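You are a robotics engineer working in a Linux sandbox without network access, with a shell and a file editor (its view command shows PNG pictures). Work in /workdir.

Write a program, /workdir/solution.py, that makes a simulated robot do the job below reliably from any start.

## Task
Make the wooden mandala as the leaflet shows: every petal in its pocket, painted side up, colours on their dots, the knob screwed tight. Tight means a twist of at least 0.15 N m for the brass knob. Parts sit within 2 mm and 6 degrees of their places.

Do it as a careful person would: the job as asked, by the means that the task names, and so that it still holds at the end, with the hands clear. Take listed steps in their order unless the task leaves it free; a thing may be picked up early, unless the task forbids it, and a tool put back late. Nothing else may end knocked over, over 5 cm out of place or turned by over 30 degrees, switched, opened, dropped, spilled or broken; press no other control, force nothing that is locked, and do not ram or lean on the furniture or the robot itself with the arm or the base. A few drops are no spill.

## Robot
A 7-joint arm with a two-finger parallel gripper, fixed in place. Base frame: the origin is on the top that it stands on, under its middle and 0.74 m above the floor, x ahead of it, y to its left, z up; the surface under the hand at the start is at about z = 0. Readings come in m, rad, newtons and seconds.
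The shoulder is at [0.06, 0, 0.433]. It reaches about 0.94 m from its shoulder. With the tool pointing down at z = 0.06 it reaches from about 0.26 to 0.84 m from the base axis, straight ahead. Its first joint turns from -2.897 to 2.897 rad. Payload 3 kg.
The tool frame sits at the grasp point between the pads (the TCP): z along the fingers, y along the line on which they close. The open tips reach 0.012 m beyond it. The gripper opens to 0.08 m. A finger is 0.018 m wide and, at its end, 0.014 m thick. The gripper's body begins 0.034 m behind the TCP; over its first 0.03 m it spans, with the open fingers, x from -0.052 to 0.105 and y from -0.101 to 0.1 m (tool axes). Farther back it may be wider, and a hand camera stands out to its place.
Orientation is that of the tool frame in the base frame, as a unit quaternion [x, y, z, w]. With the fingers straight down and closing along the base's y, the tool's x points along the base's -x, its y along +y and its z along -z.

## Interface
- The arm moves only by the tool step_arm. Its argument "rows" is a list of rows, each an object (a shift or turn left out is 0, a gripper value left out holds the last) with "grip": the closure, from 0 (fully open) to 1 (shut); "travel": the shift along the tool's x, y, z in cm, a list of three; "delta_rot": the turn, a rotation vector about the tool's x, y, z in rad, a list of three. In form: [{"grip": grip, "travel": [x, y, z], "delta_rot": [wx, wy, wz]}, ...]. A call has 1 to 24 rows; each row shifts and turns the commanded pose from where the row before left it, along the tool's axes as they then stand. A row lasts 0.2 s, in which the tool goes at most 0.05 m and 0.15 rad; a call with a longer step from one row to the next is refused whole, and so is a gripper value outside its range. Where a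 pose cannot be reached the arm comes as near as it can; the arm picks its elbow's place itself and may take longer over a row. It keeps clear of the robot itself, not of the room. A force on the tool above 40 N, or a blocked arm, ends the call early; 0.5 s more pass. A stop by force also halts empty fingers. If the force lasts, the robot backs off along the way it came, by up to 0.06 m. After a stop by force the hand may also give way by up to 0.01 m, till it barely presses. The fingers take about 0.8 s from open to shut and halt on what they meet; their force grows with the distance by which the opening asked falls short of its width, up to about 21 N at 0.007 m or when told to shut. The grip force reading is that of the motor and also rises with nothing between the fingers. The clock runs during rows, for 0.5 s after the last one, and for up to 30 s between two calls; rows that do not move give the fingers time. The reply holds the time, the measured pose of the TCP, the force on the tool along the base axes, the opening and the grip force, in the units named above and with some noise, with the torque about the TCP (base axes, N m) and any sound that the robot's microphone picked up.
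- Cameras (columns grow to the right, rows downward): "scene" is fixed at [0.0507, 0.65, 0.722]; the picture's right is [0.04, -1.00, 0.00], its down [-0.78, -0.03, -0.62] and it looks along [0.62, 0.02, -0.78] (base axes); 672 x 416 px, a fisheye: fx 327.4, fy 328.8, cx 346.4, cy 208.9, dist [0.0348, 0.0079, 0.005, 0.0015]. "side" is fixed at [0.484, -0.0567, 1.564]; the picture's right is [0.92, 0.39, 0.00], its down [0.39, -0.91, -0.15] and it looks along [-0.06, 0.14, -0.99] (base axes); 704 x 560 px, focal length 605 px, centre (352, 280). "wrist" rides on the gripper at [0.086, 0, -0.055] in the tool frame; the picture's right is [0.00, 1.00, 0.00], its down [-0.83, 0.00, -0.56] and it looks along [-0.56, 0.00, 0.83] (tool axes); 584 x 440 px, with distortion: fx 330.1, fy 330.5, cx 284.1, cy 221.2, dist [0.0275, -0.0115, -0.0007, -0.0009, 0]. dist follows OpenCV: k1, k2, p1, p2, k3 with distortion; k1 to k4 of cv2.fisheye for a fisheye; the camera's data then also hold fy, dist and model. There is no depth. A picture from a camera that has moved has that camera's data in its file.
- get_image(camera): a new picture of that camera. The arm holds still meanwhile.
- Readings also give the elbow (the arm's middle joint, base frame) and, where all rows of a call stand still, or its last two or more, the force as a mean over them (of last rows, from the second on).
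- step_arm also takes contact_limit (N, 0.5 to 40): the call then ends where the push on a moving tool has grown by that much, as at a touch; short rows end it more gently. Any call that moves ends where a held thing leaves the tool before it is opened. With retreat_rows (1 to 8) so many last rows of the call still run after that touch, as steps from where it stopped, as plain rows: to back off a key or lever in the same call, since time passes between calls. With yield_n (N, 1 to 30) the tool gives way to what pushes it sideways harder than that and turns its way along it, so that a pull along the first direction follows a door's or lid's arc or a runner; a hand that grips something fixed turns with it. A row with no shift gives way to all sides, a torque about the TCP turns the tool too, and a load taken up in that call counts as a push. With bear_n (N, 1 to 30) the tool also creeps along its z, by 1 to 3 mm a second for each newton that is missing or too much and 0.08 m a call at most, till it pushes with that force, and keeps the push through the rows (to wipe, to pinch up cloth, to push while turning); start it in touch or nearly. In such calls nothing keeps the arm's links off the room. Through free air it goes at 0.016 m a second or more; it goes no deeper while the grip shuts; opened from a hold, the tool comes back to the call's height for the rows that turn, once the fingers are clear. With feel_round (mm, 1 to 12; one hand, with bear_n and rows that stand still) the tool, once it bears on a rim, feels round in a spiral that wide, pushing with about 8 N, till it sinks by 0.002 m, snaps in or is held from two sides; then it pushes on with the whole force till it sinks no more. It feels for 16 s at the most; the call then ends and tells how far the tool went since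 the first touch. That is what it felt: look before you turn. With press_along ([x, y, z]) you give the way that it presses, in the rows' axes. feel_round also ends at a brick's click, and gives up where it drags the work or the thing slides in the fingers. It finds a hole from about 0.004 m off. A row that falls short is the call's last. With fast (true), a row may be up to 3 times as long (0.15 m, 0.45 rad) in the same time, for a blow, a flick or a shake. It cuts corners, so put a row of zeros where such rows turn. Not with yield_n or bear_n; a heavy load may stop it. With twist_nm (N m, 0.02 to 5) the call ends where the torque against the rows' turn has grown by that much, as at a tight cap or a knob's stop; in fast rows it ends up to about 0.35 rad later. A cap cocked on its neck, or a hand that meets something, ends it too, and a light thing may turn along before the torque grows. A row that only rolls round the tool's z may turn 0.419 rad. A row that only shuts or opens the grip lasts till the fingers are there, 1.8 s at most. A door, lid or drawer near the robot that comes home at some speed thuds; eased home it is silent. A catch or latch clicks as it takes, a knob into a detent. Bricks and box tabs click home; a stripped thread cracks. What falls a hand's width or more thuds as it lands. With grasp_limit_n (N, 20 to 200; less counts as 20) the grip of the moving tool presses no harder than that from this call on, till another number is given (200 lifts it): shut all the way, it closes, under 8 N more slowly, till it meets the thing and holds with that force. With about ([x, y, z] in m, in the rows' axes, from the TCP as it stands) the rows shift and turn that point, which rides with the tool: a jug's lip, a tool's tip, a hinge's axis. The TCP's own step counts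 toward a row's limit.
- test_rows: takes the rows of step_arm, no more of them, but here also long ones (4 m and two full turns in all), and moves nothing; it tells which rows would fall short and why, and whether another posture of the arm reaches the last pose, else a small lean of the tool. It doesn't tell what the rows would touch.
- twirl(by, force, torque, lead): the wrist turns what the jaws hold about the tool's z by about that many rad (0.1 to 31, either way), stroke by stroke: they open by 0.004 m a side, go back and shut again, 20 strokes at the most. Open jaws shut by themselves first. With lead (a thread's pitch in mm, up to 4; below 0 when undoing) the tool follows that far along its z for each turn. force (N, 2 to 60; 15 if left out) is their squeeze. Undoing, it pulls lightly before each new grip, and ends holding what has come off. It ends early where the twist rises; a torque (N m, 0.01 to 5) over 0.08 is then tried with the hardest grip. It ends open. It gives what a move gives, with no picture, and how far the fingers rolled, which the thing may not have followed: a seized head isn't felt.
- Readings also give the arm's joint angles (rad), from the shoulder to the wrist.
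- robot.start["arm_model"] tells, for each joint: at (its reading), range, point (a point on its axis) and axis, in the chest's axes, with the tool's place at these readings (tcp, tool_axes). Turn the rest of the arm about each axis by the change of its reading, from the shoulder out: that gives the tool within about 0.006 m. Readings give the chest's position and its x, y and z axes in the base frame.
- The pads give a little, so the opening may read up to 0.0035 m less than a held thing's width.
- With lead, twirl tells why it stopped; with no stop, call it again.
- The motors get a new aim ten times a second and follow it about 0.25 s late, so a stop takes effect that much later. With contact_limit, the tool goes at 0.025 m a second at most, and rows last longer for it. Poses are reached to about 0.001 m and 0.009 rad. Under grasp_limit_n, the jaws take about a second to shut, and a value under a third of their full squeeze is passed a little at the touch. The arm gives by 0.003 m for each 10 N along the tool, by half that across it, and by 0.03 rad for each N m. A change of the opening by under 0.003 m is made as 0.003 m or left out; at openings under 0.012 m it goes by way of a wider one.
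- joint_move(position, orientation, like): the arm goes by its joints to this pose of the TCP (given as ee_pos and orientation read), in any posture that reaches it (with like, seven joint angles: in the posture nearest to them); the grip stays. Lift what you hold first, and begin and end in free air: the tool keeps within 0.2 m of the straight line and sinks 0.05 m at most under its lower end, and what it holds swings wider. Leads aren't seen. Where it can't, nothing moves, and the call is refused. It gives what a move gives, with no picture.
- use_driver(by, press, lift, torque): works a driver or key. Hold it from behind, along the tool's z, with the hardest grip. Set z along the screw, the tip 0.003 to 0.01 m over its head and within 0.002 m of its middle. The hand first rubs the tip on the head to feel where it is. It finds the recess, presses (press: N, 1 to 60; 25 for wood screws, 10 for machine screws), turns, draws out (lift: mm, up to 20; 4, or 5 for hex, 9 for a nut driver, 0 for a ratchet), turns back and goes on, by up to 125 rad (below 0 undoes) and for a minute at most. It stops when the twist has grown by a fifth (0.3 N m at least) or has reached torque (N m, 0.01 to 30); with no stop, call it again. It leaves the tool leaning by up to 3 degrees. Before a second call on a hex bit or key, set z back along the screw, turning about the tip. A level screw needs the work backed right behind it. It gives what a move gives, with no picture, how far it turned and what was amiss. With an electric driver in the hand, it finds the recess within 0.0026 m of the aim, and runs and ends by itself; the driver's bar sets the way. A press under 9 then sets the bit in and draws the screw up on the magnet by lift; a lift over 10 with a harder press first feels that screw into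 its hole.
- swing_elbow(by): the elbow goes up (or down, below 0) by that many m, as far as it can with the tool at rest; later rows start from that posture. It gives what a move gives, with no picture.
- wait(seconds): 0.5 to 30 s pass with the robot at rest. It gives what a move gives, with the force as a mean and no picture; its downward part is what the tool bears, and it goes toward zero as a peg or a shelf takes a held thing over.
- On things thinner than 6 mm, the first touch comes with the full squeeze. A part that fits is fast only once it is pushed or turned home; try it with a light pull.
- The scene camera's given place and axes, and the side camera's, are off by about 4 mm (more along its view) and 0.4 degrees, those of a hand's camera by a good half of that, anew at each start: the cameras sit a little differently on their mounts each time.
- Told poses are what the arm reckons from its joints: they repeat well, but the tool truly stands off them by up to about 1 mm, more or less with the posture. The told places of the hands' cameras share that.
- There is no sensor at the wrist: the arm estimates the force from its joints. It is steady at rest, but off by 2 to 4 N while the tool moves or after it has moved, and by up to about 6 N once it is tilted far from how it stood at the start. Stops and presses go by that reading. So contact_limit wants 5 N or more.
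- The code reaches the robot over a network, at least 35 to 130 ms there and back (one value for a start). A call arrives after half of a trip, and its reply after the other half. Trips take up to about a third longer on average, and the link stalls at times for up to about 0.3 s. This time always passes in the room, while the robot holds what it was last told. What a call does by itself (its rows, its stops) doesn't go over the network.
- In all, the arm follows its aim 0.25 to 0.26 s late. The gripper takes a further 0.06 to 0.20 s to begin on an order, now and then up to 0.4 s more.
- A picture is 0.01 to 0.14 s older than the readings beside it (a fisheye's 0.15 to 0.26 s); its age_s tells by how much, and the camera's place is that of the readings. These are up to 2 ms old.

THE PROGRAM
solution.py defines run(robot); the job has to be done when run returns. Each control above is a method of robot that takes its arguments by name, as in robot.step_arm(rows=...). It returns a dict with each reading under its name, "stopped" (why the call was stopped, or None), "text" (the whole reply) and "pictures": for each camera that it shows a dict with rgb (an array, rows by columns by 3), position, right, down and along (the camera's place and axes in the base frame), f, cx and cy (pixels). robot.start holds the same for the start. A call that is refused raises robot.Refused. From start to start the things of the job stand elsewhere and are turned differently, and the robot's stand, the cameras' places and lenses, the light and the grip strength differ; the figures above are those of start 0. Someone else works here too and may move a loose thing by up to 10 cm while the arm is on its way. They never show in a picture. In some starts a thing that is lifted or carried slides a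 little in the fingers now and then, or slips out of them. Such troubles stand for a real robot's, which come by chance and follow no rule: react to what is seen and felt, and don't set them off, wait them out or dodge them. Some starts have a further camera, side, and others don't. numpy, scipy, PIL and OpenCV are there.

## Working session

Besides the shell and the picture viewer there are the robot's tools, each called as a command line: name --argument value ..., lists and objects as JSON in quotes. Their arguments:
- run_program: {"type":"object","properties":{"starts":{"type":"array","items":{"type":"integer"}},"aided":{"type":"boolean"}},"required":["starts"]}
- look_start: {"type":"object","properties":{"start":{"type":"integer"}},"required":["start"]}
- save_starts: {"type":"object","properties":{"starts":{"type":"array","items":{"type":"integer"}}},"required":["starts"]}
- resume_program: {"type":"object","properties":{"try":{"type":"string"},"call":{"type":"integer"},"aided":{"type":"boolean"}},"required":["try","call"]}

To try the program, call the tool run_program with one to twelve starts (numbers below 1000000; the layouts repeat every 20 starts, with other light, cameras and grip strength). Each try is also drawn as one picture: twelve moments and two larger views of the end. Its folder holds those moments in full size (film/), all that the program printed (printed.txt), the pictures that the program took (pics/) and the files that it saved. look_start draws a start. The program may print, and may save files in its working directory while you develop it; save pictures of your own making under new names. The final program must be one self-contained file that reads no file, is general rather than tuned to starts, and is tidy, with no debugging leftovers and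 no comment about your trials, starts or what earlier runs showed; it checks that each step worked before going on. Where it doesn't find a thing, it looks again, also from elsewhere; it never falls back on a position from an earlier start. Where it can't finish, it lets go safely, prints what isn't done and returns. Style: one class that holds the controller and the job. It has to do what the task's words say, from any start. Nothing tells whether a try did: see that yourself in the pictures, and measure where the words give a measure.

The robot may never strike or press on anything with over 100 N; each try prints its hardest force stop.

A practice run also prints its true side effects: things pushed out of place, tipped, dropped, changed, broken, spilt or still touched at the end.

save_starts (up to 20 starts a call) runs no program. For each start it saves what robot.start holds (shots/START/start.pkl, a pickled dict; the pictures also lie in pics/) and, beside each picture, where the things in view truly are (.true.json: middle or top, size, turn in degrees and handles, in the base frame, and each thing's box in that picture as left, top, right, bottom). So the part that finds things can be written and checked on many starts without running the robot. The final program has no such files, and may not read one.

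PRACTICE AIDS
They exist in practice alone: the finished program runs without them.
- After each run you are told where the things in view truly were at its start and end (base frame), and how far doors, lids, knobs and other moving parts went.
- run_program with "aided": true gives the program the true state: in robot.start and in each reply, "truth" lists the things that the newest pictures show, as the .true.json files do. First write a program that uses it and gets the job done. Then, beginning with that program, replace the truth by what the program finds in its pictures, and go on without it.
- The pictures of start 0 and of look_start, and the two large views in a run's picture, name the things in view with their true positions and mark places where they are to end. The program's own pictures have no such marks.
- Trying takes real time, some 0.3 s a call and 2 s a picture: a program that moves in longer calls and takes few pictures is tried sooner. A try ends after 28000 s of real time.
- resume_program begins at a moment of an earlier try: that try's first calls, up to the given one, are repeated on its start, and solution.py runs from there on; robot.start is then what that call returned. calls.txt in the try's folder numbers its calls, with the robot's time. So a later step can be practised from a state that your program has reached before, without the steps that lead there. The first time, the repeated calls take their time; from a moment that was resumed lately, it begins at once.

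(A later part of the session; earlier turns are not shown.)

```bash
cd /workdir; grep -v "  fit \|travel\|pic " runs/047_start606/trace.txt | sed -n '40,200p' | cut -c1-220; cat dev/EXP.py
```

```text
    - look_at [ 0.216 -0.217 -0.   ] 0.34 0.3 = view  cpu 0.1
      - note_stray view dotted = None  cpu 0.7
    - note_parts view dotted True = None red(402,42) pink(496,87) yellow(396,-166) blue(576,-191) disc(18,-584) green*(119,-435) knob*(41,-510) orange(207,-609) purple*(-19,-317) cpu 1.2
    - look_at [ 0.321  0.102 -0.   ] 0.34 0.3 = view  cpu 0.1
      - note_stray view dotted = None  cpu 0.6
    - note_parts view dotted True = None red(402,42) pink(496,87) yellow(396,-166) blue(576,-191) disc(18,-584) green*(119,-435) knob*(41,-510) orange(207,-609) purple*(-19,-317) cpu 1.0
    - look_at [ 0.59  -0.081 -0.   ] 0.34 0.3 = view  cpu 0.1
      - note_stray view dotted = None  cpu 0.7
    - note_parts view dotted True = None red(402,42) pink(496,87) yellow(396,-166) blue(576,-191) disc(18,-584) green*(119,-435) knob*(41,-510) orange(207,-609) purple*(-19,-317) cpu 1.1
    - look_at [ 0.083 -0.592 -0.   ] 0.34 0.3 = view  cpu 0.2
      - note_stray view dotted = None  cpu 0.6
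    - note_parts view dotted True = None red(402,42) pink(496,87) yellow(396,-166) blue(576,-191) disc(18,-584) green*(119,-435) knob*(41,-510) orange(207,-609) purple*(-19,-317) cpu 1.1
    - look_at [-0.102 -0.324 -0.   ] 0.34 0.3 = view  cpu 0.1
      - note_stray view dotted = None  cpu 0.6
    - note_parts view dotted True = None red(402,42) pink(496,87) yellow(396,-166) blue(576,-191) disc(18,-584) green*(119,-435) knob*(41,-510) orange(207,-609) purple*(-19,-317) dotted(-99,-133) dotted(87,-134) cpu 1.1
    - look_at [-0.099 -0.133  0.01 ] 0.19 = view  cpu 0.1
    - note_parts view dotted False = None red(402,42) pink(496,87) yellow(396,-166) blue(576,-191) disc(18,-584) green*(119,-435) knob*(41,-510) orange(207,-609) purple*(-19,-317) dotted*(-100,-133) dotted(87,-134) cpu 0
  < locate = {name=dotted pose=<-100.2 -133.2 0.0 y-109.9 l0.0> exact=True misses=0}  cpu 6.8
  - next_step {name=dotted pose=<-100.2 -133.2 0.0 y-109.9 l0.0> exact=True misses=0} = None  cpu 0.1
  > relay {name=dotted pose=<-100.2 -133.2 0.0 y-109.9 l0.0> exact=True misses=0} @104.2
    > pick_up {name=dotted pose=<-100.2 -133.2 0.0 y-109.9 l0.0> exact=True misses=0} {cost=4.189 grip=<-0.2 1.2 17.5 y-167.1 l138.7> width=0.02433 opening=0.03733 pose=<-165.9 -232.2 2.0 y-109.9 l0.0> rise=[-0.005 -0.03
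      - confirm {name=dotted pose=<-100.2 -133.8 0.0 y-109.9 l0.0> exact=True misses=0} view = True  cpu 0.0
        shut 0.0235 39.7
    < pick_up = True <-11.0 -1.2 13.4 y-163.1 l138.6> cpu 0.1
    > put_down <-165.9 -232.2 2.0 y-109.9 l0.0> @122.6
          call 1073 step_arm [-0.1647, -0.2319, 0.034] F [-1.1, 0.6, 1.7] [-0.05, -0.21, -0.07] gap 0.0235 39.7 stopped in row 12: the force on the tool changed by as much as was ask 
          call 1074 step_arm [-0.165, -0.2325, 0.0339] F [-1.2, -0.6, 2.1] [0.16, -0.14, -0.02] gap 0.0235 39.8 stopped in row 2: the force on the tool changed by as much as was aske 
      - feel_to <-164.8 -232.9 21.4 y82.9 l138.6> = False  cpu 0.0
        call 1075 step_arm [-0.1648, -0.2329, 0.034] F [-1.9, -0.3, 1.4] [0.02, -0.16, 0.14] gap 0.0235 39.6 stopped in row 3: the force on the tool changed by as much as was aske 
    < put_down = True  cpu 0.1
  < relay = None  cpu 2.5
  > locate dotted @131.8
    - look_at [-0.166 -0.232  0.01 ] 0.19 = view  cpu 0.1
    - note_parts view dotted False = None red(402,42) pink(496,87) yellow(396,-166) blue(576,-191) disc(18,-584) green*(119,-435) knob*(41,-510) orange(207,-609) purple(-31,-302) dotted(87,-134) dotted*(-166,-231) cpu 1.
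  < locate = {name=dotted pose=<-166.0 -231.2 0.0 y-107.6 l0.0> exact=True misses=0}  cpu 1.1
  - next_step {name=dotted pose=<-166.0 -231.2 0.0 y-107.6 l0.0> exact=True misses=0} = {cost=2.27 grip=<1.5 0.0 21.7 y180.0 l162.8> width=0.023 opening=0.036 pose=<207.9 -280.8 17.0 y-70.8 l0.0> rise=[0.    0.    0.052]
  > pick_up {name=dotted pose=<-166.0 -231.2 0.0 y-107.6 l0.0> exact=True misses=0} {cost=2.27 grip=<1.5 0.0 21.7 y180.0 l162.8> width=0.023 opening=0.036 pose=<207.9 -280.8 17.0 y-70.8 l0.0> rise=[0.    0.    0.052] fal
    - confirm {name=dotted pose=<-166.2 -231.1 0.0 y-107.7 l0.0> exact=True misses=0} view = True  cpu 0.1
        call 1086 step_arm [-0.1667, -0.2325, 0.0314] F [-0.8, 1.2, 1.6] [0.06, -0.01, -0.09] gap 0.0356 0.1 stopped in row 13: the force on the tool changed by as much as was ask 
        call 1087 step_arm [-0.167, -0.2322, 0.0312] F [-0.5, 0.9, 1.5] [0.06, 0.01, -0.13] gap 0.0356 0.0 stopped in row 2: the force on the tool changed by as much as was aske 
    - feel_to <-166.7 -232.5 24.8 y72.3 l162.8> = False  cpu 0.0
  < pick_up = False  cpu 0.1
  > locate dotted @145.3
    - look_at [-0.166 -0.231  0.01 ] 0.19 = view  cpu 0.1
    - note_parts view dotted False = None red(402,42) pink(496,87) yellow(396,-166) blue(576,-191) disc(18,-584) green*(119,-435) knob*(41,-510) orange(207,-609) purple(-31,-302) dotted(87,-134) dotted*(-166,-231) cpu 1.
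  < locate = {name=dotted pose=<-166.2 -231.3 0.0 y-107.6 l0.0> exact=True misses=0}  cpu 1.1
  - next_step {name=dotted pose=<-166.2 -231.3 0.0 y-107.6 l0.0> exact=True misses=0} = {cost=2.507 grip=<1.5 0.0 19.6 y-0.0 l180.0> width=0.023 opening=0.036 pose=<197.3 -186.3 17.0 y83.5 l0.0> rise=[0.    0.    0.052] 
  > pick_up {name=dotted pose=<-166.2 -231.3 0.0 y-107.6 l0.0> exact=True misses=0} {cost=2.507 grip=<1.5 0.0 19.6 y-0.0 l180.0> width=0.023 opening=0.036 pose=<197.3 -186.3 17.0 y83.5 l0.0> rise=[0.    0.    0.052] fall
        posture off [ 0.02  0.01 -0.07 -0.02 -0.22  0.    0.18] [-2.3   0.5  -0.13  2.81 -0.35 -0.18 -3.32]
    - confirm {name=dotted pose=<-165.9 -231.1 0.0 y-107.7 l0.0> exact=True misses=0} view = True  cpu 0.1
        call 1096 step_arm [-0.1666, -0.2323, 0.031] F [0.1, -0.1, 0.4] [0.29, 0.0, 0.13] gap 0.0365 0.0 stopped in row 13: the force on the tool changed by as much as was ask 
        call 1097 step_arm [-0.1667, -0.2325, 0.031] F [-1.1, 0.1, -0.6] [0.08, -0.25, 0.04] gap 0.0365 0.1 stopped in row 2: the force on the tool changed by as much as was aske 
    - feel_to <-166.4 -232.5 22.6 y-107.7 l180.0> = False  cpu 0.0
  < pick_up = False  cpu 0.1
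  > locate dotted @161.9
    - look_at [-0.166 -0.231  0.01 ] 0.19 = view  cpu 0.1
    - note_parts view dotted False = None red(402,42) pink(496,87) yellow(396,-166) blue(576,-191) disc(18,-584) green*(119,-435) knob*(41,-510) orange(207,-609) purple(-17,-306) dotted(87,-134) dotted*(-166,-231) cpu 0.
  < locate = {name=dotted pose=<-166.0 -231.1 0.0 y-107.6 l0.0> exact=True misses=0}  cpu 0.7
  - next_step {name=dotted pose=<-166.0 -231.1 0.0 y-107.6 l0.0> exact=True misses=0} = {cost=2.847 grip=<1.5 0.0 22.6 y180.0 l138.7> width=0.023 opening=0.036 pose=<207.9 -280.8 17.0 y-70.8 l0.0> rise=[0.    0.    0.052
  > pick_up {name=dotted pose=<-166.0 -231.1 0.0 y-107.6 l0.0> exact=True misses=0} {cost=2.847 grip=<1.5 0.0 22.6 y180.0 l138.7> width=0.023 opening=0.036 pose=<207.9 -280.8 17.0 y-70.8 l0.0> rise=[0.    0.    0.052] fa
    - confirm {name=dotted pose=<-166.2 -231.1 0.0 y-107.7 l0.0> exact=True misses=0} view = True  cpu 0.0
        call 1106 step_arm [-0.167, -0.2329, 0.0327] F [-1.6, -0.3, 0.6] [0.03, -0.06, -0.04] gap 0.0365 0.0 stopped in row 13: the force on the tool changed by as much as was ask 
        call 1107 step_arm [-0.1671, -0.2324, 0.0327] F [-1.2, 0.5, -0.5] [0.16, -0.15, -0.14] gap 0.0365 0.0 stopped in row 2: the force on the tool changed by as much as was aske 
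    - feel_to <-166.7 -232.5 25.6 y72.3 l138.7> = False  cpu 0.0
  < pick_up = False  cpu 0.1
  > locate dotted @177.9
    - look_at [-0.166 -0.231  0.01 ] 0.19 = view  cpu 0.1
    - note_parts view dotted False = None red(402,42) pink(496,87) yellow(396,-166) blue(576,-191) disc(18,-584) green*(119,-435) knob*(41,-510) orange(207,-609) purple(-31,-302) dotted(87,-134) dotted*(-166,-231) cpu 0.
  < locate = {name=dotted pose=<-166.1 -231.2 0.0 y-107.6 l0.0> exact=True misses=0}  cpu 0.7
  - next_step {name=dotted pose=<-166.1 -231.2 0.0 y-107.6 l0.0> exact=True misses=0} = {cost=4.272 grip=<1.5 0.0 21.7 y180.0 l162.8> width=0.023 opening=0.036 pose=<207.9 -280.8 17.0 y-70.8 l0.0> rise=[0.    0.    0.052
  > pick_up {name=dotted pose=<-166.1 -231.2 0.0 y-107.6 l0.0> exact=True misses=0} {cost=4.272 grip=<1.5 0.0 21.7 y180.0 l162.8> width=0.023 opening=0.036 pose=<207.9 -280.8 17.0 y-70.8 l0.0> rise=[0.    0.    0.052] fa
    - confirm {name=dotted pose=<-165.9 -231.2 0.0 y-107.7 l0.0> exact=True misses=0} view = True  cpu 0.0
        call 1116 step_arm [-0.166, -0.2325, 0.0312] F [-1.5, 1.3, 2.8] [-0.06, -0.22, -0.08] gap 0.0362 0.2 stopped in row 13: the force on the tool changed by as much as was ask 
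        call 1117 step_arm [-0.1667, -0.2324, 0.0307] F [0.2, 0.4, 1.6] [0.08, 0.09, -0.07] gap 0.0362 0.2 stopped in row 2: the force on the tool changed by as much as was aske 
    - feel_to <-166.3 -232.7 24.8 y72.3 l162.8> = False  cpu 0.0
  < pick_up = False  cpu 0.1
  > locate dotted @190.4
    - look_at [-0.166 -0.231  0.01 ] 0.19 = view  cpu 0.1
    - note_parts view dotted False = None red(402,42) pink(496,87) yellow(396,-166) blue(576,-191) disc(18,-584) green*(119,-435) knob*(41,-510) orange(207,-609) purple(-31,-302) dotted(87,-134) dotted*(-166,-231) cpu 0.
  < locate = {name=dotted pose=<-166.1 -231.2 0.0 y-107.6 l0.0> exact=True misses=0}  cpu 0.7
  - next_step {name=dotted pose=<-166.1 -231.2 0.0 y-107.6 l0.0> exact=True misses=0} = {cost=4.508 grip=<1.5 0.0 19.6 y-0.0 l180.0> width=0.023 opening=0.036 pose=<197.3 -186.3 17.0 y83.5 l0.0> rise=[0.    0.    0.052] 
  > pick_up {name=dotted pose=<-166.1 -231.2 0.0 y-107.6 l0.0> exact=True misses=0} {cost=4.508 grip=<1.5 0.0 19.6 y-0.0 l180.0> width=0.023 opening=0.036 pose=<197.3 -186.3 17.0 y83.5 l0.0> rise=[0.    0.    0.052] fall
        posture off [ 0.01  0.01 -0.06 -0.02 -0.2   0.    0.16] [-2.29  0.5  -0.13  2.81 -0.35 -0.18 -3.32]
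    - confirm {name=dotted pose=<-165.9 -230.7 0.0 y-107.8 l0.0> exact=True misses=0} view = True  cpu 0.0
        call 1126 step_arm [-0.1662, -0.2319, 0.0312] F [-1.0, 0.0, 0.8] [0.21, -0.04, 0.16] gap 0.0354 0.1 stopped in row 13: the force on the tool changed by as much as was ask 
        call 1127 step_arm [-0.1662, -0.2321, 0.0312] F [0.0, -0.7, 0.1] [0.29, 0.01, 0.05] gap 0.0356 0.4 stopped in row 2: the force on the tool changed by as much as was aske 
    - feel_to <-166.3 -232.2 22.6 y-107.8 l180.0> = False  cpu 0.0
  < pick_up = False  cpu 0.1
  > locate dotted @206.0
    - look_at [-0.166 -0.231  0.01 ] 0.19 = view  cpu 0.1
    - note_parts view dotted False = None red(402,42) pink(496,87) yellow(396,-166) blue(576,-191) disc(18,-584) green*(119,-435) knob*(41,-510) orange(207,-609) purple(-15,-308) dotted(87,-134) dotted*(-166,-231) cpu 0.
  < locate = {name=dotted pose=<-166.2 -231.3 0.0 y-107.7 l0.0> exact=True misses=0}  cpu 1.1
  - next_step {name=dotted pose=<-166.2 -231.3 0.0 y-107.7 l0.0> exact=True misses=0} = {cost=4.846 grip=<1.5 0.0 22.6 y180.0 l138.7> width=0.023 opening=0.036 pose=<207.9 -280.8 17.0 y-70.8 l0.0> rise=[0.    0.    0.052
  > pick_up {name=dotted pose=<-166.2 -231.3 0.0 y-107.7 l0.0> exact=True misses=0} {cost=4.846 grip=<1.5 0.0 22.6 y180.0 l138.7> width=0.023 opening=0.036 pose=<207.9 -280.8 17.0 y-70.8 l0.0> rise=[0.    0.    0.052] fa
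    - confirm {name=dotted pose=<-166.0 -231.1 0.0 y-107.6 l0.0> exact=True misses=0} view = True  cpu 0.0
        call 1136 step_arm [-0.1668, -0.2326, 0.0324] F [-1.6, 0.6, 2.3] [-0.07, -0.13, -0.05] gap 0.0359 0.1 stopped in row 13: the force on the tool changed by as much as was ask 
        call 1137 step_arm [-0.1666, -0.2322, 0.0326] F [-1.0, 1.6, 1.2] [-0.12, -0.06, 0.1] gap 0.0359 0.2 stopped in row 2: the force on the tool changed by as much as was aske 
    - feel_to <-166.5 -232.5 25.6 y72.4 l138.7> = False  cpu 0.0
  < pick_up = False  cpu 0.1
  > locate dotted @223.4
    - look_at [-0.166 -0.231  0.01 ] 0.19 = view  cpu 0.1
    - note_parts view dotted False = None red(402,42) pink(496,87) yellow(396,-166) blue(576,-191) disc(18,-584) green*(119,-435) knob*(41,-510) orange(207,-609) purple(-31,-302) dotted(87,-134) dotted*(-166,-231) cpu 0.
  < locate = {name=dotted pose=<-166.4 -231.3 0.0 y-107.6 l0.0> exact=True misses=0}  cpu 0.8
  - next_step {name=dotted pose=<-166.4 -231.3 0.0 y-107.6 l0.0> exact=True misses=0} = {cost=6.272 grip=<1.5 0.0 21.7 y180.0 l162.8> width=0.023 opening=0.036 pose=<207.9 -280.8 17.0 y-70.8 l0.0> rise=[0.    0.    0.052
  > pick_up {name=dotted pose=<-166.4 -231.3 0.0 y-107.6 l0.0> exact=True misses=0} {cost=6.272 grip=<1.5 0.0 21.7 y180.0 l162.8> width=0.023 opening=0.036 pose=<207.9 -280.8 17.0 y-70.8 l0.0> rise=[0.    0.    0.052] fa
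    - confirm {name=dotted pose=<-166.1 -231.3 0.0 y-107.7 l0.0> exact=True misses=0} view = True  cpu 0.0
        call 1146 step_arm [-0.1661, -0.2325, 0.0307] F [-2.5, -1.2, 1.7] [0.14, -0.29, -0.03] gap 0.0359 0.9 stopped in row 13: the force on the tool changed by as much as was ask 
        call 1147 step_arm [-0.167, -0.2322, 0.0308] F [-1.4, -0.9, 2.7] [0.16, -0.02, 0.13] gap 0.0359 0.1 stopped in row 2: the force on the tool changed by as much as was aske 
    - feel_to <-166.5 -232.7 24.8 y72.3 l162.8> = False  cpu 0.0
  < pick_up = False  cpu 0.1
  > locate dotted @236.7
    - look_at [-0.166 -0.231  0.01 ] 0.19 = view  cpu 0.1
    - note_parts view dotted False = None red(402,42) pink(496,87) yellow(396,-166) blue(576,-191) disc(18,-584) green*(119,-435) knob*(41,-510) orange(207,-609) purple(-31,-302) dotted(87,-134) dotted*(-166,-231) cpu 1.
  < locate = {name=dotted pose=<-166.2 -231.2 0.0 y-107.6 l0.0> exact=True misses=0}  cpu 1.2
  - next_step {name=dotted pose=<-166.2 -231.2 0.0 y-107.6 l0.0> exact=True misses=0} = {cost=6.507 grip=<1.5 0.0 19.6 y-0.0 l180.0> width=0.023 opening=0.036 pose=<197.3 -186.3 17.0 y83.5 l0.0> rise=[0.    0.    0.052] 
  > pick_up {name=dotted pose=<-166.2 -231.2 0.0 y-107.6 l0.0> exact=True misses=0} {cost=6.507 grip=<1.5 0.0 19.6 y-0.0 l180.0> width=0.023 opening=0.036 pose=<197.3 -186.3 17.0 y83.5 l0.0> rise=[0.    0.    0.052] fall
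        posture off [ 0.04  0.01 -0.11 -0.04 -0.37  0.    0.3 ] [-2.3   0.5  -0.13  2.81 -0.35 -0.18 -3.32]
    - confirm {name=dotted pose=<-166.0 -230.9 0.0 y-107.7 l0.0> exact=True misses=0} view = True  cpu 0.0
        call 1156 step_arm [-0.1664, -0.2322, 0.0311] F [-1.4, 1.9, 2.4] [0.03, -0.09, 0.03] gap 0.0359 0.1 stopped in row 13: the force on the tool changed by as much as was ask 
        call 1157 step_arm [-0.1664, -0.2323, 0.0311] F [-0.8, 1.2, 0.8] [0.11, -0.02, 0.09] gap 0.0359 0.0 stopped in row 2: the force on the tool changed by as much as was aske 
    - feel_to <-166.4 -232.3 22.6 y-107.7 l180.0> = False  cpu 0.0
  < pick_up = False  cpu 0.1
  > locate dotted @253.7
    - look_at [-0.166 -0.231  0.01 ] 0.19 = view  cpu 0.1
    - note_parts view dotted False = None red(402,42) pink(496,87) yellow(396,-166) blue(576,-191) disc(18,-584) green*(119,-435) knob*(41,-510) orange(207,-609) purple(-17,-306) dotted(87,-134) dotted*(-166,-231) cpu 1.
  < locate = {name=dotted pose=<-166.3 -231.0 0.0 y-107.6 l0.0> exact=True misses=0}  cpu 1.1
  - next_step {name=dotted pose=<-166.3 -231.0 0.0 y-107.6 l0.0> exact=True misses=0} = {cost=6.846 grip=<1.5 0.0 22.6 y180.0 l138.7> width=0.023 opening=0.036 pose=<207.9 -280.8 17.0 y-70.8 l0.0> rise=[0.    0.    0.052
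  > pick_up {name=dotted pose=<-166.3 -231.0 0.0 y-107.6 l0.0> exact=True misses=0} {cost=6.846 grip=<1.5 0.0 22.6 y180.0 l138.7> width=0.023 opening=0.036 pose=<207.9 -280.8 17.0 y-70.8 l0.0> rise=[0.    0.    0.052] fa
    - confirm {name=dotted pose=<-166.1 -231.2 0.0 y-107.6 l0.0> exact=True misses=0} view = True  cpu 0.0
        call 1166 step_arm [-0.1666, -0.2326, 0.0318] F [-1.0, -0.5, 2.4] [0.15, 0.12, 0.0] gap 0.0359 0.0 stopped in row 13: the force on the tool changed by as much as was ask 
        call 1167 step_arm [-0.1667, -0.2321, 0.0316] F [-0.4, -1.3, 1.9] [-0.01, 0.13, 0.07] gap 0.0359 0.0 stopped in row 2: the force on the tool changed by as much as was aske 
    - feel_to <-166.5 -232.6 25.6 y72.4 l138.7> = False  cpu 0.0
  < pick_up = False  cpu 0.1
  > locate dotted @271.4
    - look_at [-0.166 -0.231  0.01 ] 0.19 = view  cpu 0.1
    - note_parts view dotted False = None red(402,42) pink(496,87) yellow(396,-166) blue(576,-191) disc(18,-584) green*(119,-435) knob*(41,-510) orange(207,-609) purple(-31,-302) dotted(87,-134) dotted*(-166,-231) cpu 0.
  < locate = {name=dotted pose=<-166.1 -231.3 0.0 y-107.6 l0.0> exact=True misses=0}  cpu 1.0
  - next_step {name=dotted pose=<-166.1 -231.3 0.0 y-107.6 l0.0> exact=True misses=0} = {cost=8.27 grip=<1.5 0.0 21.7 y180.0 l162.8> width=0.023 opening=0.036 pose=<207.9 -280.8 17.0 y-70.8 l0.0> rise=[0.    0.    0.052]
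  > pick_up {name=dotted pose=<-166.1 -231.3 0.0 y-107.6 l0.0> exact=True misses=0} {cost=8.27 grip=<1.5 0.0 21.7 y180.0 l162.8> width=0.023 opening=0.036 pose=<207.9 -280.8 17.0 y-70.8 l0.0> rise=[0.    0.    0.052] fal
    - confirm {name=dotted pose=<-165.9 -231.2 0.0 y-107.7 l0.0> exact=True misses=0} view = True  cpu 0.0
        call 1176 step_arm [-0.167, -0.2332, 0.0301] F [-1.1, 0.3, 2.2] [-0.1, -0.15, -0.01] gap 0.0359 0.1 stopped in row 13: the force on the tool changed by as much as was ask 
        call 1177 step_arm [-0.1664, -0.2322, 0.0301] F [-1.6, 0.2, 2.7] [0.18, -0.27, -0.02] gap 0.0359 0.1 stopped in row 2: the force on the tool changed by as much as was aske 
    - feel_to <-166.4 -232.7 24.8 y72.3 l162.8> = False  cpu 0.0
  < pick_up = False  cpu 0.1
  > locate dotted @284.5
    - look_at [-0.166 -0.231  0.01 ] 0.19 = view  cpu 0.1
    - note_parts view dotted False = None red(402,42) pink(496,87) yellow(396,-166) blue(576,-191) disc(18,-584) green*(119,-435) knob*(41,-510) orange(207,-609) purple(-31,-302) dotted(87,-134) dotted*(-166,-231) cpu 0.
  < locate = {name=dotted pose=<-166.0 -231.1 0.0 y-107.6 l0.0> exact=True misses=0}  cpu 1.0
  - next_step {name=dotted pose=<-166.0 -231.1 0.0 y-107.6 l0.0> exact=True misses=0} = {cost=8.51 grip=<1.5 0.0 19.6 y-0.0 l180.0> width=0.023 opening=0.036 pose=<197.3 -186.3 17.0 y83.5 l0.0> rise=[0.    0.    0.052] f
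  > pick_up {name=dotted pose=<-166.0 -231.1 0.0 y-107.6 l0.0> exact=True misses=0} {cost=8.51 grip=<1.5 0.0 19.6 y-0.0 l180.0> width=0.023 opening=0.036 pose=<197.3 -186.3 17.0 y83.5 l0.0> rise=[0.    0.    0.052] fall=
        posture off [ 0.03  0.01 -0.09 -0.03 -0.3   0.01  0.25] [-2.29  0.5  -0.13  2.81 -0.35 -0.18 -3.32]
    - confirm {name=dotted pose=<-165.9 -230.8 0.0 y-107.7 l0.0> exact=True misses=0} view = True  cpu 0.0
        call 1186 step_arm [-0.1668, -0.2324, 0.0312] F [0.0, 1.2, 1.2] [0.09, 0.01, 0.13] gap 0.0359 0.0 stopped in row 13: the force on the tool changed by as much as was ask 
        call 1187 step_arm [-0.1667, -0.2323, 0.0312] F [-0.4, 0.5, 0.1] [0.16, 0.09, 0.17] gap 0.0359 0.0 stopped in row 2: the force on the tool changed by as much as was aske 
    - feel_to <-166.4 -232.2 22.6 y-107.7 l180.0> = False  cpu 0.0
  < pick_up = False  cpu 0.1
  > locate dotted @301.1
    - look_at [-0.166 -0.231  0.01 ] 0.19 = view  cpu 0.1
    - note_parts view dotted False = None red(402,42) pink(496,87) yellow(396,-166) blue(576,-191) disc(18,-584) green*(119,-435) knob*(41,-510) orange(207,-609) purple(-15,-308) dotted(87,-134) dotted*(-166,-231) cpu 1.
  < locate = {name=dotted pose=<-166.2 -231.1 0.0 y-107.6 l0.0> exact=True misses=0}  cpu 1.1
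  - next_step {name=dotted pose=<-166.2 -231.1 0.0 y-107.6 l0.0> exact=True misses=0} = {cost=8.847 grip=<1.5 0.0 22.6 y180.0 l138.7> width=0.023 opening=0.036 pose=<207.9 -280.8 17.0 y-70.8 l0.0> rise=[0.    0.    0.052
def experiment(job, r):
    r.n = 1000
    job.rise(max(0.0, 0.42 - job.tool[2, 3]))
    view, job.board = job.find_board()
    view = job.find_leaflet(view)
    job.calibrate(); job.measure_leaflet(view, job.table); job.survey()
    rng = np.random.default_rng(int(abs(job.board[0, 3]) * 1e6))
    for name in ('dotted', 'dotted', 'dotted'):
        if job.still_holds(): job.lay_aside()
        item = job.locate(name); part = KINDS[name]
        cands = [(x, -0.13 + d) for x in np.arange(-0.1, 0.14, 0.02) for d in (0.008, 0.0)] + [(x, 0.22 - d) for x in np.arange(-0.05, 0.14, 0.02) for d in (0.008, 0)] + [(0.147 - d, y) for y in np.arange(-0.12, 0.22, 0.02) for d in (0.008, 0)]
        rng.shuffle(cands); plan = None
        if not any(s.filled for s in job.seats): cands = [(-0.1, -0.133), (-0.09, -0.135)] + cands
        ways = grips(part)
        for x, y in cands:
            p = flat(x, y, job.level); loc = carry(np.linalg.inv(job.table), p[:3, 3])
            if loc[0] < TABLE_FRONT + 0.04 or apart(p, job.board) < 0.19 or any(apart(p, o.pose) < 0.07 for o in job.loose): continue
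            ways = [w for w in rough_grips(part, item.pose) if lean_of(w[1]) < np.pi - 0.7 and w[0] < 4]
            plan = job.choose_grip(item, ways[:60], [(0, shifted(p @ flat(0, 0, 0, k * np.pi / 8), 0.002 * UP), None) for k in range(16)], 9)
            if plan: break
        if not plan: _say('DROP no plan'); continue
        if job.pick_up(item, plan) and job.put_down(plan.pose):
            job.loose = [o for o in job.loose if o.name != name or apart(o.pose, plan.pose) > 0.05]
            others = [o for o in job.loose if o.name == name]
            _say('DROP', name, _fmt(plan.pose)); print('laid', name, np.round(plan.pose[:2, 3], 3))
            # hide the other parts of this name from the search
            keep = job.spots
            job.loose = [o for o in job.loose if o.name != name]
            job.spots = lambda v, w: [(n, s) for n, s in keep(v, w) if n != name or all(apart(s, o.pose) > 0.035 for o in others)]
            t = job.reading['clock']; ok = job.fit(name) if name != 'disc' else job.locate(name) is not None; print(' fitted', ok, round(job.reading['clock'] - t))
            del job.spots
            job.loose = [o for o in job.loose if o.name != name] + others
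    item = job.locate('pink'); plan = job.next_step(item)
    if plan and job.pick_up(item, plan):
        job.free_places = lambda *a: []; job.lay_aside(); print('last resort', job.held, job.gap)
```

```bash
cd /workdir; cat src/e_job.py | sed -n 1,520p
```

```text
# ---------------------------------------------------------------- the job

LIFT = 0.052                    # how far above its place the tool waits, and carries a part
KNOB_PITCH = 1.25               # mm a turn
KNOB_TORQUE = 0.17              # N m: what the knob has to bear before it gets its last short stroke
KNOB_CLEAR = 0.04               # the opening at which the fingers pass round the knob
KNOB_LEAST = 0.024              # fingers that shut further than this do not have the knob
TUMBLED = 0.3                   # a part that leans more than this has to be set right first
SPARE_ROUNDS = 7                # how often in all a step of the leaflet may be taken up again
TOUCH = 6                       # N: the push that counts as a touch
RESTING = (0.003, 0.003, 0.001, 0.01, 0.01, 0.1)    # how well a part's pose is known where it lies flat
ASKEW = (0.005, 0.005, 0.006, 0.3, 0.3, 0.2)        # and where it may not

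# Where to look on the table, in its own frame: for an overview, and for a part that is missing.
OVERVIEW = [(-0.15, 0.3), (0.17, 0.36), (0.17, -0.36), (-0.15, -0.3), (-0.25, 0)]
CLOSE_VIEWS = [(x, y) for y in (-0.45, -0.25, 0.25, 0.45) for x in (-0.28, 0, 0.28)]


def loose_part(name, pose):
    """A part that is not in its seat. exact: it was measured, not just spotted; misses: the looks that did not
    make it out; failed: the poses of the tool that did not take it."""
    return SimpleNamespace(name=name, pose=pose, exact=False, misses=0, failed=[])


class Mandala:
    """Finds the board and the parts, and puts them together in the leaflet's order."""

    def __init__(self, robot):
        self.robot = robot
        self.reading = robot.start
        self.aim = self.tool
        self.rng = np.random.default_rng(0)
        self.mount = np.zeros(6)    # correction to the told pose of the wrist camera
        self.level = 0.0            # height of the table top
        self.board = None
        self.table = None           # frame on the table, with x from the board toward the leaflet
        self.walls = self.stand = [solid(corners) for corners in STAND + [GUARDED]]
        self.seats = []             # places on the board: name, pose in the board's frame, filled, grips that failed
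        self.loose = []             # the parts that lie about
        self.held = None            # the part in the fingers: name, pose in the tool frame, gap
        self.facing = UP            # where the print of the part last laid on the table faced

    # ------------------------------------------------------------ moving

    @property
    def tool(self):
        return pose_of(self.reading['ee_pos'], Rotation.from_quat(self.reading['orientation']).as_matrix())

    @property
    def joints(self):
        return np.array(self.reading['joint angles'])

    @property
    def gap(self):
        return self.reading['finger_gap']

    def command(self, control, **arguments):
        """Runs a control of the robot. True if it ran to its end."""
        try:
            self.reading = getattr(self.robot, control)(**arguments)
        except self.robot.Refused:
            return False
        if self.reading['stopped']:
            self.aim = self.tool
        return not self.reading['stopped']

    def glide(self, goal, stride=0.02, **options):
        """Moves the tool in a straight line. True if it got there."""
        shift, spin = goal[:3, 3] - self.aim[:3, 3], offset(self.aim, goal)[3:]
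        count = int(np.clip(max(np.linalg.norm(shift) / stride, np.linalg.norm(spin) / 0.1) + 1, 1, 24))
        rows = [{'travel': (100 * shift @ nudge(self.aim, np.r_[0, 0, 0, spin * k / count])[:3, :3] / count).tolist(),
                 'delta_rot': (spin / count).tolist()} for k in range(count)]
        if not self.command('step_arm', rows=rows, **options):
            return False
        self.aim = goal
        return np.linalg.norm(self.tool[:3, 3] - goal[:3, 3]) < 0.005

    def feel_to(self, goal, stride=0.004):
        """Moves slowly, and gives up at a touch that comes twice. True if it got there."""
        for _ in range(2):
            holding = self.still_holds()
            if self.glide(goal, stride, contact_limit=TOUCH):
                return True
            if holding and not self.still_holds():
                break
        return False

    def rise(self, height):
        return self.glide(shifted(self.aim, height * UP))

    def back_out(self, waiting, drop):
        """Returns to the pose from which the tool came in, going straight up by drop first."""
        if apart(self.aim, waiting) > 0.005:
            self.rise(drop)
        return self.glide(waiting)

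    def close_in(self, goal):
        """Comes the last millimetres down to a pose, making up on the way for what the joints lag behind."""
        heights = (0.005, 0.002, 0.0008, 0.0004, 0.0)
        if not self.feel_to(shifted(goal, heights[0] * UP)):
            return False
        for here, onward in zip(heights, heights[1:]):
            error = offset(self.tool, shifted(goal, here * UP))
            if here < 0.001 and np.linalg.norm((goal[:3, :3] @ error[:3])[:2]) < 0.00025:
                break
            if not self.glide(shifted(nudge(self.aim, 0.7 * error), (onward - here) * UP)):
                return False
        return True

    def set_gap(self, gap):
        if abs(gap - self.gap) > 0.002:
            self.command('step_arm', rows=[{'grip': float(np.clip(1 - gap / WIDEST, 0, 1))}])

    def swing_to(self, joints, splits=2):
        """Takes the joints straight to a posture; in shorter moves, and at last in rows, if the robot refuses."""
        pose, before = tool_at(joints), self.reading
        if self.command('joint_move', position=pose[:3, 3].tolist(), like=joints.tolist(),
                        orientation=Rotation.from_matrix(pose[:3, :3]).as_quat().tolist()):
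            self.aim = pose
            return True
        if self.reading is not before:
            return False
        if splits:
            return self.swing_to((self.joints + joints) / 2, splits - 1) and self.swing_to(joints, splits - 1)
        return all(self.glide(tool_at(between)) for between in np.linspace(self.joints, joints, 4)[1:])

    def travel(self, goal):
        """Takes the arm to a posture, round everything that is known. True if it got there."""
        load = [carry(self.held.pose, KINDS[self.held.name].body)] if self.held else []
        shape = np.vstack([HAND, *fingers(self.gap), *load])
        for _ in range(3):
            path = route(self.joints, goal, shape, self.walls + self.clutter(), bool(self.held), self.rng)
            if path is None:
                return False
            for joints in path:
                if not self.swing_to(joints):
                    if self.reading['stopped']:
                        return False
                    self.feel_to(shifted(self.aim, 0.02 * UP))
                    break
                if np.abs(self.joints - joints).max() > 0.25 and joints is not path[-1]:
                    break
            else:
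                return True
        return False

    def take_stance(self, stance):
        """Goes to the handiest of the postures that stances() found."""
        cost = stance.cost + 0.15 * np.linalg.norm(stance.joints - self.joints, axis=1)
        return self.travel(stance.joints[cost.argmin()])

    # ------------------------------------------------------------ what stands in the way

    def clutter(self):
        """Solids that enclose all the low things, for ways through the air."""
        if self.table is None:
            return [slab(0.3)]
        hub = 0.075 if any(seat.filled for seat in self.seats if seat.name == 'knob') else 0.06
        return [slab(self.level + 0.024), solid(carry(self.board, prism(circle(0, 0, 300, 8), -0.1, 0.04))),
                solid(carry(self.board, prism(circle(0, 0, 50, 6), 0, hub)))]

    def seated(self, names):
        """The corners of the parts of these names that are in their seats."""
        return [carry(self.board @ seat.pose, KINDS[seat.name].body)
                for seat in self.seats if seat.filled and seat.name in names]

    def on_board(self):
        """The corners of all that stands up from the board."""
        return [carry(self.board, HUB), carry(self.board, STUD)] + self.seated(KINDS)

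    def things_near(self, pose, but=None):
        """The true shapes of the low things round a pose."""
        bodies = [carry(item.pose, KINDS[item.name].body if item.exact else prism(circle(0, 0, 40, 8), 0, 0.019))
                  for item in self.loose
                  if item is not but and (item.exact or apart(item.pose, self.board) > BOARD_RADIUS)]
        bodies = [body for body in bodies + self.on_board() if np.linalg.norm(body.mean(0) - pose[:3, 3]) < 0.2]
        bodies.append(carry(self.board, BOARD_BODY))
        return [slab(self.level + 0.001)] + [solid(body) for body in bodies]

    def stances(self, pose, grip, part, gap, things, drop):
        """How the tool can come to a part's pose: along rise, and straight down by drop at the last.

        Gives rise, the postures to start from and their costs; or None."""
        tool = pose @ grip
        back = -tool[:3, 2] * [1, 1, 0]
        height = max(LIFT - drop, 0.012)
        for toll, rise in ((0, height * UP), (0.2, height * (0.8 * UP + 1.2 * back)),
                           (0.4, height * (0.55 * UP + 2 * back))):
            shifts = np.array([0 * UP] + [drop * UP + share * rise for share in (0, 0.25, 0.5, 0.75, 1)])[:, None]
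            hand, tips, load = (points + shifts for points in
                                (carry(tool, HAND), carry(tool, finger_points(gap)), carry(pose, part.body)))
            if distance(tips[0], things).min() < 0.0002 or distance(hand[0], self.walls).min() < 0.003:
                return None
            room = min(distance(np.hstack([hand, tips]), self.walls).min(), distance(load[-1], self.walls).min(),
                       distance(hand, things).min())
            if room > 0.003 and distance(np.hstack([tips, load])[2:], things).min() > 0.0002:
                break
            if np.linalg.norm(back) < 0.1:
                return None
        else:
            return None
        low, high = (joints[link_room(joints, self.walls + self.clutter()) > 0.004] if len(joints) else joints
                     for joints in (postures(tool), postures(shifted(tool, drop * UP + rise))))
        if not len(low) or not len(high):
            return None
        change = np.linalg.norm(high[:, None] - low, axis=2)
        cost = awkwardness(low)[change.argmin(1)] + awkwardness(high) + change.min(1) + 80 * max(0, 0.015 - room)
        good = change.min(1) < 0.8
        if not good.any():
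            return None
        return SimpleNamespace(rise=drop * UP + rise, joints=high[good], cost=toll + cost[good] / 2)

    def choose_grip(self, item, ways, places, enough=0.0):
        """The best of the ways to take a part and put it down at one of the places (cost, pose, seat); or None."""
        best, part, things = None, KINDS[item.name], self.things_near(item.pose, item)
        there = [self.things_near(pose, item) for _, pose, _ in places]
        for cost, grip, width in sorted(ways, key=lambda way: way[0]):
            if best and cost + min(place[0] for place in places) > best.cost - 0.3 - enough:
                break
            cost += 2 * sum(np.linalg.norm(offset(item.pose @ grip, failed) * [30, 30, 30, 1, 1, 1]) < 0.35
                            for failed in item.failed)
            for opening in (width + 0.013, width + 0.005):
                start = self.stances(item.pose, grip, part, opening, things, 0.003)
                if start:
                    break
                cost += 0.4
            else:
                continue
            start.cost += 0.05 * np.linalg.norm(start.joints - self.joints, axis=1)
            for (extra, pose, seat), obstacles in zip(places, there):
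                extra += 0.5 * sum(np.allclose(grip, failed) for failed in seat.failed) if seat else 0
                if best and cost + extra + start.cost.min() > best.cost:
                    continue
                end = self.stances(pose, grip, part, width + 0.007, obstacles, self.entry(seat) + 0.002)
                if end is None:
                    continue
                total = (cost + extra + start.cost[:, None] + end.cost
                         + 0.15 * np.linalg.norm(start.joints[:, None] - end.joints, axis=2))
                if best is None or total.min() < best.cost:
                    first, last = np.unravel_index(total.argmin(), total.shape)
                    best = SimpleNamespace(cost=total.min(), grip=grip, width=width, opening=opening, pose=pose,
                                           seat=seat, start=start.joints[first], rise=start.rise,
                                           end=end.joints[last], fall=end.rise)
        return best

    @staticmethod
    def entry(seat):
        """How far above its seat a part first meets the pocket's rim or the stud."""
        return 0.0 if seat is None else (STUD_TOP if seat.name in ('disc', 'knob') else BOARD_TOP) - seat.pose[2, 3]

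    # ------------------------------------------------------------ looking

    def look(self):
        picture = self.robot.get_image(camera='wrist')['pictures']['wrist']
        return covered(make_view(picture, self.mount), [carry(self.tool, corners) for corners in fingers(self.gap)],
                       4 if self.board is not None else 12)

    def behind_things(self, view):
        """The view without what the stand, the leaflet and a held part hide of the table."""
        bodies = STAND + ([] if self.table is None else [carry(self.table, SHEET)])
        if self.held:
            bodies.append(carry(self.tool @ self.held.pose, KINDS[self.held.name].body))
        return covered(view, bodies)

    def look_at(self, point, reach, slant=0.3, headings=None, vary=0.0):
        """Takes a picture of a point from about reach away, slant off the vertical if it can; or None."""
        solids, options = self.walls + self.clutter(), []
        shape = np.vstack([HAND, *fingers(WIDEST)])
        for heading in np.arange(12) * np.pi / 6 if headings is None else headings:
            for lean in (-0.3, 0.0, 0.3, 0.6, 0.85):
                axes = pointing_down(heading, CAMERA_TILT - lean)
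                eye = point - reach * (turn(2, heading) @ [np.sin(lean), 0, -np.cos(lean)])
                tool = pose_of(eye - axes @ CAMERA_AT, axes)
                sight = np.linspace(eye, point + 0.02 * UP, 20)
                if distance(carry(tool, shape), solids).min() < 0.015:
                    continue
                joints = postures(tool, 80)
                joints = joints[link_room(joints, solids) > 0.015] if len(joints) else joints
                if len(joints):
                    cost = 0.5 * awkwardness(joints) + 0.2 * np.linalg.norm(joints - self.joints, axis=1)
                    blocked = 150 * max(0, 0.025 - distance(sight, self.walls).min())
                    options.append((cost.min() + 1.5 * abs(lean - slant) + blocked + vary * self.rng.uniform(),
                                    joints[cost.argmin()]))
        if not self.still_holds():
            self.set_gap(WIDEST)
        for _, joints in sorted(options, key=lambda option: option[0])[:4]:
            if self.travel(joints):
                return self.look()
        return None

    def search_board(self, view, near, reach):
        """The board's pose, up to a seventh of a turn, if it shows within reach of the pose near."""
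        yaws = (np.arange(12) / 12 - 0.5) * 2 * np.pi / POCKETS
        _, pose = search(view, bluish, BOARD, circle(0, 0, 296, 32), near, reach, 0.003, yaws, 5)
        share, pose = refine(view, bluish(view.rgb), BOARD, pose, (0.01, 0.01, 0.003, 0.003, 0.003, 0.1), (8, 4, 2))
        return pose if share > 0.45 and shown(view, carry(pose, BOARD.points)).sum() > 100 else None

    def track_board(self, view):
        """Measures the board anew, since it may have been pushed. True if the picture shows it."""
        view = covered(self.behind_things(view), self.on_board())
        guess = flat(*self.board[:2, 3], self.level, yaw_of(self.board))
        share, pose = refine(view, bluish(view.rgb), BOARD, guess, (0.005, 0.005, 0.0006, 0.001, 0.001, 0.05),
                             (10, 4, 2))
        if share < 0.7:
            return False
        self.board = pose
        return True

    def pocket_hues(self, view, board):
        """The hues of the dots in the outer pockets, or of the petals on them."""
        patch = at_height(np.vstack([circle(1000 * COLOUR_DOT, 0, size, 8) for size in (4, 9)]), 0.02)
        colours = [np.median(sample(view.rgb, project(view, carry(board @ flat(0, 0, 0, angle), patch))), axis=0)
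                   for angle in (2 * np.arange(POCKETS) + 1) * np.pi / POCKETS]
        return hue_of(np.array(colours))[0]

    def regain_board(self):
        """Finds the board again after it was moved, and tells by its colours how it is turned."""
        paints = [list(HUES).index(seat.name) for seat in self.seats[:POCKETS]]
        for attempt in range(5):
            view = self.look_at(self.board[:3, 3], 0.3 + 0.04 * attempt, 0.0, vary=attempt)
            pose = None if view is None else self.search_board(self.behind_things(view), self.board, 0.15)
            if pose is not None:
                gaps = hue_gaps(self.pocket_hues(view, pose))
                shift = min(range(POCKETS),
                            key=lambda k: np.minimum(np.roll(gaps, -k, 0)[range(POCKETS), paints], 40).sum())
                self.board = pose @ flat(0, 0, 0, 2 * np.pi * shift / POCKETS)
                if self.track_board(view):
                    return view
        raise RuntimeError('I have lost sight of the board')

    def find_board(self):
        """Looks round for the board, from high up."""
        for heading in (0, -0.7, 0.7, -1.2, 1.2):
            ahead = turn(2, heading) @ [1, 0, 0]
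            tool = pose_of(SHOULDER * [1, 0, 0] + (0.32 if abs(heading) < 1 else 0.22) * ahead + 0.5 * UP,
                           pointing_down(heading, 0.3))
            joints = postures(tool)
            if self.travel(joints[awkwardness(joints).argmin()]):
                view = self.look()
                pose = self.search_board(self.behind_things(view), flat(*(0.4 * ahead[:2]), self.level), 0.45)
                if pose is not None:
                    return view, flat(*pose[:2, 3], self.level, yaw_of(pose))
        raise RuntimeError('I cannot find the board')

    def find_leaflet(self, view):
        """Finds the leaflet's stand, and with it the bounds of the table. Gives the picture that shows it."""
        for attempt in range(6):
            if view is not None:
                view = self.behind_things(view)
                score, pose = search(view, blueness, SHEET_FOOT, SHEET_FOOT_RIM, flat(*self.board[:2, 3], self.level),
                                     0.12, 0.004, np.arange(144) * np.pi / 72, 5)
                ends = carry(pose, np.array([[0.166, -0.225, 0], [0.166, 0.225, 0]]))
                if score > 0.55 and shown(view, ends).sum() >= (2 if attempt < 2 else 1):
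                    self.measure_leaflet(view, pose)
                    return view
            view = self.look_at(self.board[:3, 3], 0.52, 0.0, vary=attempt)
        raise RuntimeError('I cannot find the leaflet')

    def measure_leaflet(self, view, guess):
        """Fits the leaflet's edges to a picture, and fences off the leaflet and the room beyond the table."""
        view.camera = nudge(view.told, self.mount)
        share, pose = refine(view, blueness(view.rgb), SHEET_EDGES, guess, (0.005, 0.005, 1e-5, 1e-5, 1e-5, 0.02),
                             (7, 4, 2))
        self.table = pose if share > 0.4 else guess
        fences = [(self.table[:3, :3] @ way, far) for way, far in
                  (((1, 0, 0), TABLE_BACK), ((0, 1, 0), TABLE_SIDE), ((0, -1, 0), TABLE_SIDE))]
        self.walls = self.stand + [solid(carry(self.table, SHEET))] + [
            np.array([np.r_[-way, way @ self.table[:3, 3] + far]], np.float32) for way, far in fences]

    def calibrate(self):
        """Measures the board and the true seat of the camera together, from pictures all round the board."""
        bearing = np.arctan2(self.board[1, 3], self.board[0, 3] - SHOULDER[0])
        shots = []
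        for side, reach, slant in ((0, 0.3, 0.0), (-1.5, 0.24, 0.6), (0, 0.22, 0.85), (1.5, 0.24, 0.6),
                                   (3.1, 0.24, 0.3), (0.8, 0.3, 0.6), (-0.8, 0.3, 0.3)):
            view = self.look_at(self.board[:3, 3] + 0.02 * UP, reach, slant,
                                bearing + side + np.array([0, -0.35, 0.35]))
            if view is None:
                continue
            clear = covered(self.behind_things(view), self.on_board(), 8)
            pose = self.search_board(clear, self.board, 0.12)
            if pose is not None:
                if apart(pose, self.board) > 0.015:
                    shots = []
                if not shots:
                    self.board = flat(*pose[:2, 3], self.level, yaw_of(pose))
                shots.append((view, find_edges(clear, bluish(view.rgb), BOARD, pose, 2), self.pocket_hues(view, pose)))
            if len(shots) == 5:
                break
        if len(shots) < 3:
            raise RuntimeError('I cannot see the board from enough sides')

        def errors(step):
            return np.concatenate([edge_errors(view, edges, nudge(self.board, step[:6]), step[-1],
                                               nudge(nudge(view.told, step[6:12]), step[12 + 6 * k:18 + 6 * k]))
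                                   for k, (view, edges, _) in enumerate(shots)])
        spread = np.r_[0.02, 0.02, 0.0007, 1e-5, 1e-5, 0.1, [0.004] * 3, [0.006] * 3,
                       ([3e-4] * 3 + [6e-4] * 3) * len(shots), 0.4]
        step = solve(errors, solve(errors, np.zeros(len(spread)), spread, 4), spread, 0.4)
        self.board, self.mount = nudge(self.board, step[:6]), step[6:12]
        self.level = self.board[2, 3]
        _, paints = linear_sum_assignment(np.median([hue_gaps(hues) for _, _, hues in shots], axis=0))
        places = ([(list(HUES)[paint], 2 * k + 1, OUTER_SEAT, POCKET_FLOOR) for k, paint in enumerate(paints)]
                  + [('dotted', 2 * k, INNER_SEAT, POCKET_FLOOR) for k in range(POCKETS)]
                  + [('disc', 0.5, 0, HUB_TOP), ('knob', 0, 0, HUB_TOP + DISC.height)])
        self.seats = [SimpleNamespace(name=name, pose=flat(0, 0, 0, k * np.pi / POCKETS) @ flat(radius, 0, z),
                                      filled=False, failed=[]) for name, k, radius, z in places]

    def add_loose(self, name, pose):
        """Notes that a part is to be looked for on the table under a pose."""
        self.loose.append(loose_part(name, flat(*pose[:2, 3], self.level)))
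        return self.loose[-1]

    def by_board(self, item):
        return apart(item.pose, self.board) < BOARD_RADIUS + 0.06

    def tumbled(self, item):
        """Whether a part has to be set right on the table before it can be fitted. The knob has no print to tell
        how it leans, so it counts as tumbled wherever it lies on something else."""
        return lean_of(item.pose) >= TUMBLED or item.name == 'knob' and item.pose[2, 3] > self.level + LOWEST_PERCH

    def seated_at(self, view, name, pose):
        """Whether a measured part is one that is known to be in its seat: it lies, or shows, just where that does."""
        top = at_height(KINDS[name].outline, KINDS[name].height)
        return any(np.linalg.norm(offset(home, pose)[:3]) < 0.008
                   or np.abs(project(view, carry(home, top)) - project(view, carry(pose, top))).max() < 4
                   for home in (self.board @ seat.pose for seat in self.seats if seat.filled))

    def note_stray(self, view, name):
        """Looks for the print of a part that has fallen on the board. Gives the loose part, if there is one."""
        pose = None if name == 'knob' else hunt(view, painted_out(view, self.seated([name])), name, self.board)
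        if pose is None or self.seated_at(view, name, pose):
            return None
        item = min((item for item in self.loose
                    if item.name == name and apart(item.pose, pose) < (0.015 if item.exact else 0.08)),
                   key=lambda item: apart(item.pose, pose), default=None) or self.add_loose(name, pose)
        item.pose, item.exact = self.settled(view, name, pose), True
        return item

    def spots(self, view, wanted):
        """The places on the table where a picture seems to show a loose part, as (name, pose)."""
        dots = [carry(self.board @ seat.pose, np.array([COLOUR_DOT - OUTER_SEAT, 0, 0])) for seat in self.seats
                if seat.name == 'yellow' and not seat.filled]
        return [(name, flat(*place[:2], self.level)) for name, place in spot_parts(view, self.table, wanted)
                if self.missing([name]) and (name == wanted or np.linalg.norm(place - self.board[:3, 3]) > BOARD_RADIUS)
                and (name != 'knob' or all(np.linalg.norm(place - dot) > 0.02 for dot in dots))
                and (name != 'dotted' or distance(place + 0.075 * UP, self.stand[:1]) > -0.014)]

    def note_parts(self, view, wanted=None, board_too=False):
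        """Brings the list of loose parts up to date with a picture; on the board, only for the wanted part."""
        view = self.behind_things(view)
        stray = board_too and self.note_stray(view, wanted)
        seen = [stray] if stray else []
        bare = painted_out(view, {'dotted': self.on_board(), 'knob': self.seated(['yellow'])}.get(wanted, [])
                           + [carry(item.pose, KINDS[wanted].body) for item in seen])
        if not board_too or wanted == 'disc':
            bare = covered(bare, [carry(self.board, BOARD_BODY)] + self.on_board())
        for name, spot in self.spots(bare, wanted):
            near = np.linalg.norm(spot[:3, 3] - view.camera[:3, 3]) < 0.3
            exact = self.measure(view, name, spot) if near else None
            if any(other.exact and apart(other.pose, spot if exact is None else exact) < 0.015 for other in seen):
                continue
            item = min((item for item in self.loose if item.name == name and apart(item.pose, spot) < 0.035
                        and not any(item is other for other in seen)),
                       key=lambda item: apart(item.pose, spot), default=None)
            item = item or self.add_loose(name, spot)
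            seen.append(item)
            if exact is not None:
                item.pose, item.exact = exact, True
            elif near and (not item.exact or apart(item.pose, spot) > 0.015 + 0.015 * (lean_of(item.pose) > TUMBLED)):
                item.pose, item.exact = spot, False

        def gone(item):
            ring = item.pose[:3, 3] + at_height(circle(0, 0, 50, 8), 0.01)
            return (any(other.exact and apart(other.pose, item.pose) < 0.012 for other in seen)
                    or shown(bare, ring).all() and apart(item.pose, view.camera) < 1.2 * view.camera[2, 3])
        self.loose = [item for item in self.loose if any(item is other for other in seen) or not gone(item)]

    def measure(self, view, name, spot):
        """The pose of a loose part that shows at a spot of the table: flat there, on the board or askew; or None."""
        eye = view.camera[:3, 3]
        raised = (BOARD_TOP, 0.01, 0.035) if name != 'knob' and apart(spot, self.board) < BOARD_RADIUS + 0.04 else ()
        for height in (0, *raised, 0.006):
            place = eye + (spot[:3, 3] + 0.01 * UP - eye) * (1 - height / (eye[2] - self.level - 0.01))
            pose = measure_part(view, name, flat(*place[:2], self.level + height), 0.02, ASKEW if height else RESTING)
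            if pose is not None and pose[2, 3] > self.level - 0.003 and not self.seated_at(view, name, pose):
                return self.settled(view, name, pose)
        return None

    def settled(self, view, name, pose):
        """A measured pose, made more exact by knowing that the part lies flat, if it seems to."""
        if lean_of(pose) > 0.04:
            return pose
        height = pose[2, 3] - self.level
        if height > LOWEST_PERCH:
            return flat(*pose[:3, 3], yaw_of(pose))
        ray = pose[:3, 3] + KINDS[name].height * UP - view.camera[:3, 3]
        guess = flat(*(pose[:3, 3] - ray * height / ray[2]), yaw_of(pose))
        return fit_part(view, name, guess, (0.002, 0.002, 1e-4, 1e-5, 1e-5, 0.03), (3, 2))[1]

    def table_points(self, spots):
        """Spots of the table as points to look at, moved out from under the robot."""
        points = carry(self.table, at_height(np.array(spots), 0))
        under = distance(points, [solid(box((-0.2, 0.16), (-0.15, 0.24), (-1, 1)))]) < 0
        points[under, :2] *= 1 + 0.12 / np.linalg.norm(points[under, :2], axis=1, keepdims=True)
        return points

    def survey(self):
        """Looks over the whole table, and notes the parts that lie about."""
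        for point in self.table_points(OVERVIEW):
            view = self.look_at(point, 0.42)
            if view is not None:
                self.note_parts(view)

    def locate(self, name):
        """A loose part of this name whose pose is known exactly, after as much looking as that takes; or None.

        While none is known, the search goes on over the board, over the table and under the robot's plate."""
        sights = [(point, 0.3) for point in self.table_points([(0, 0)] + OVERVIEW + CLOSE_VIEWS)]
```

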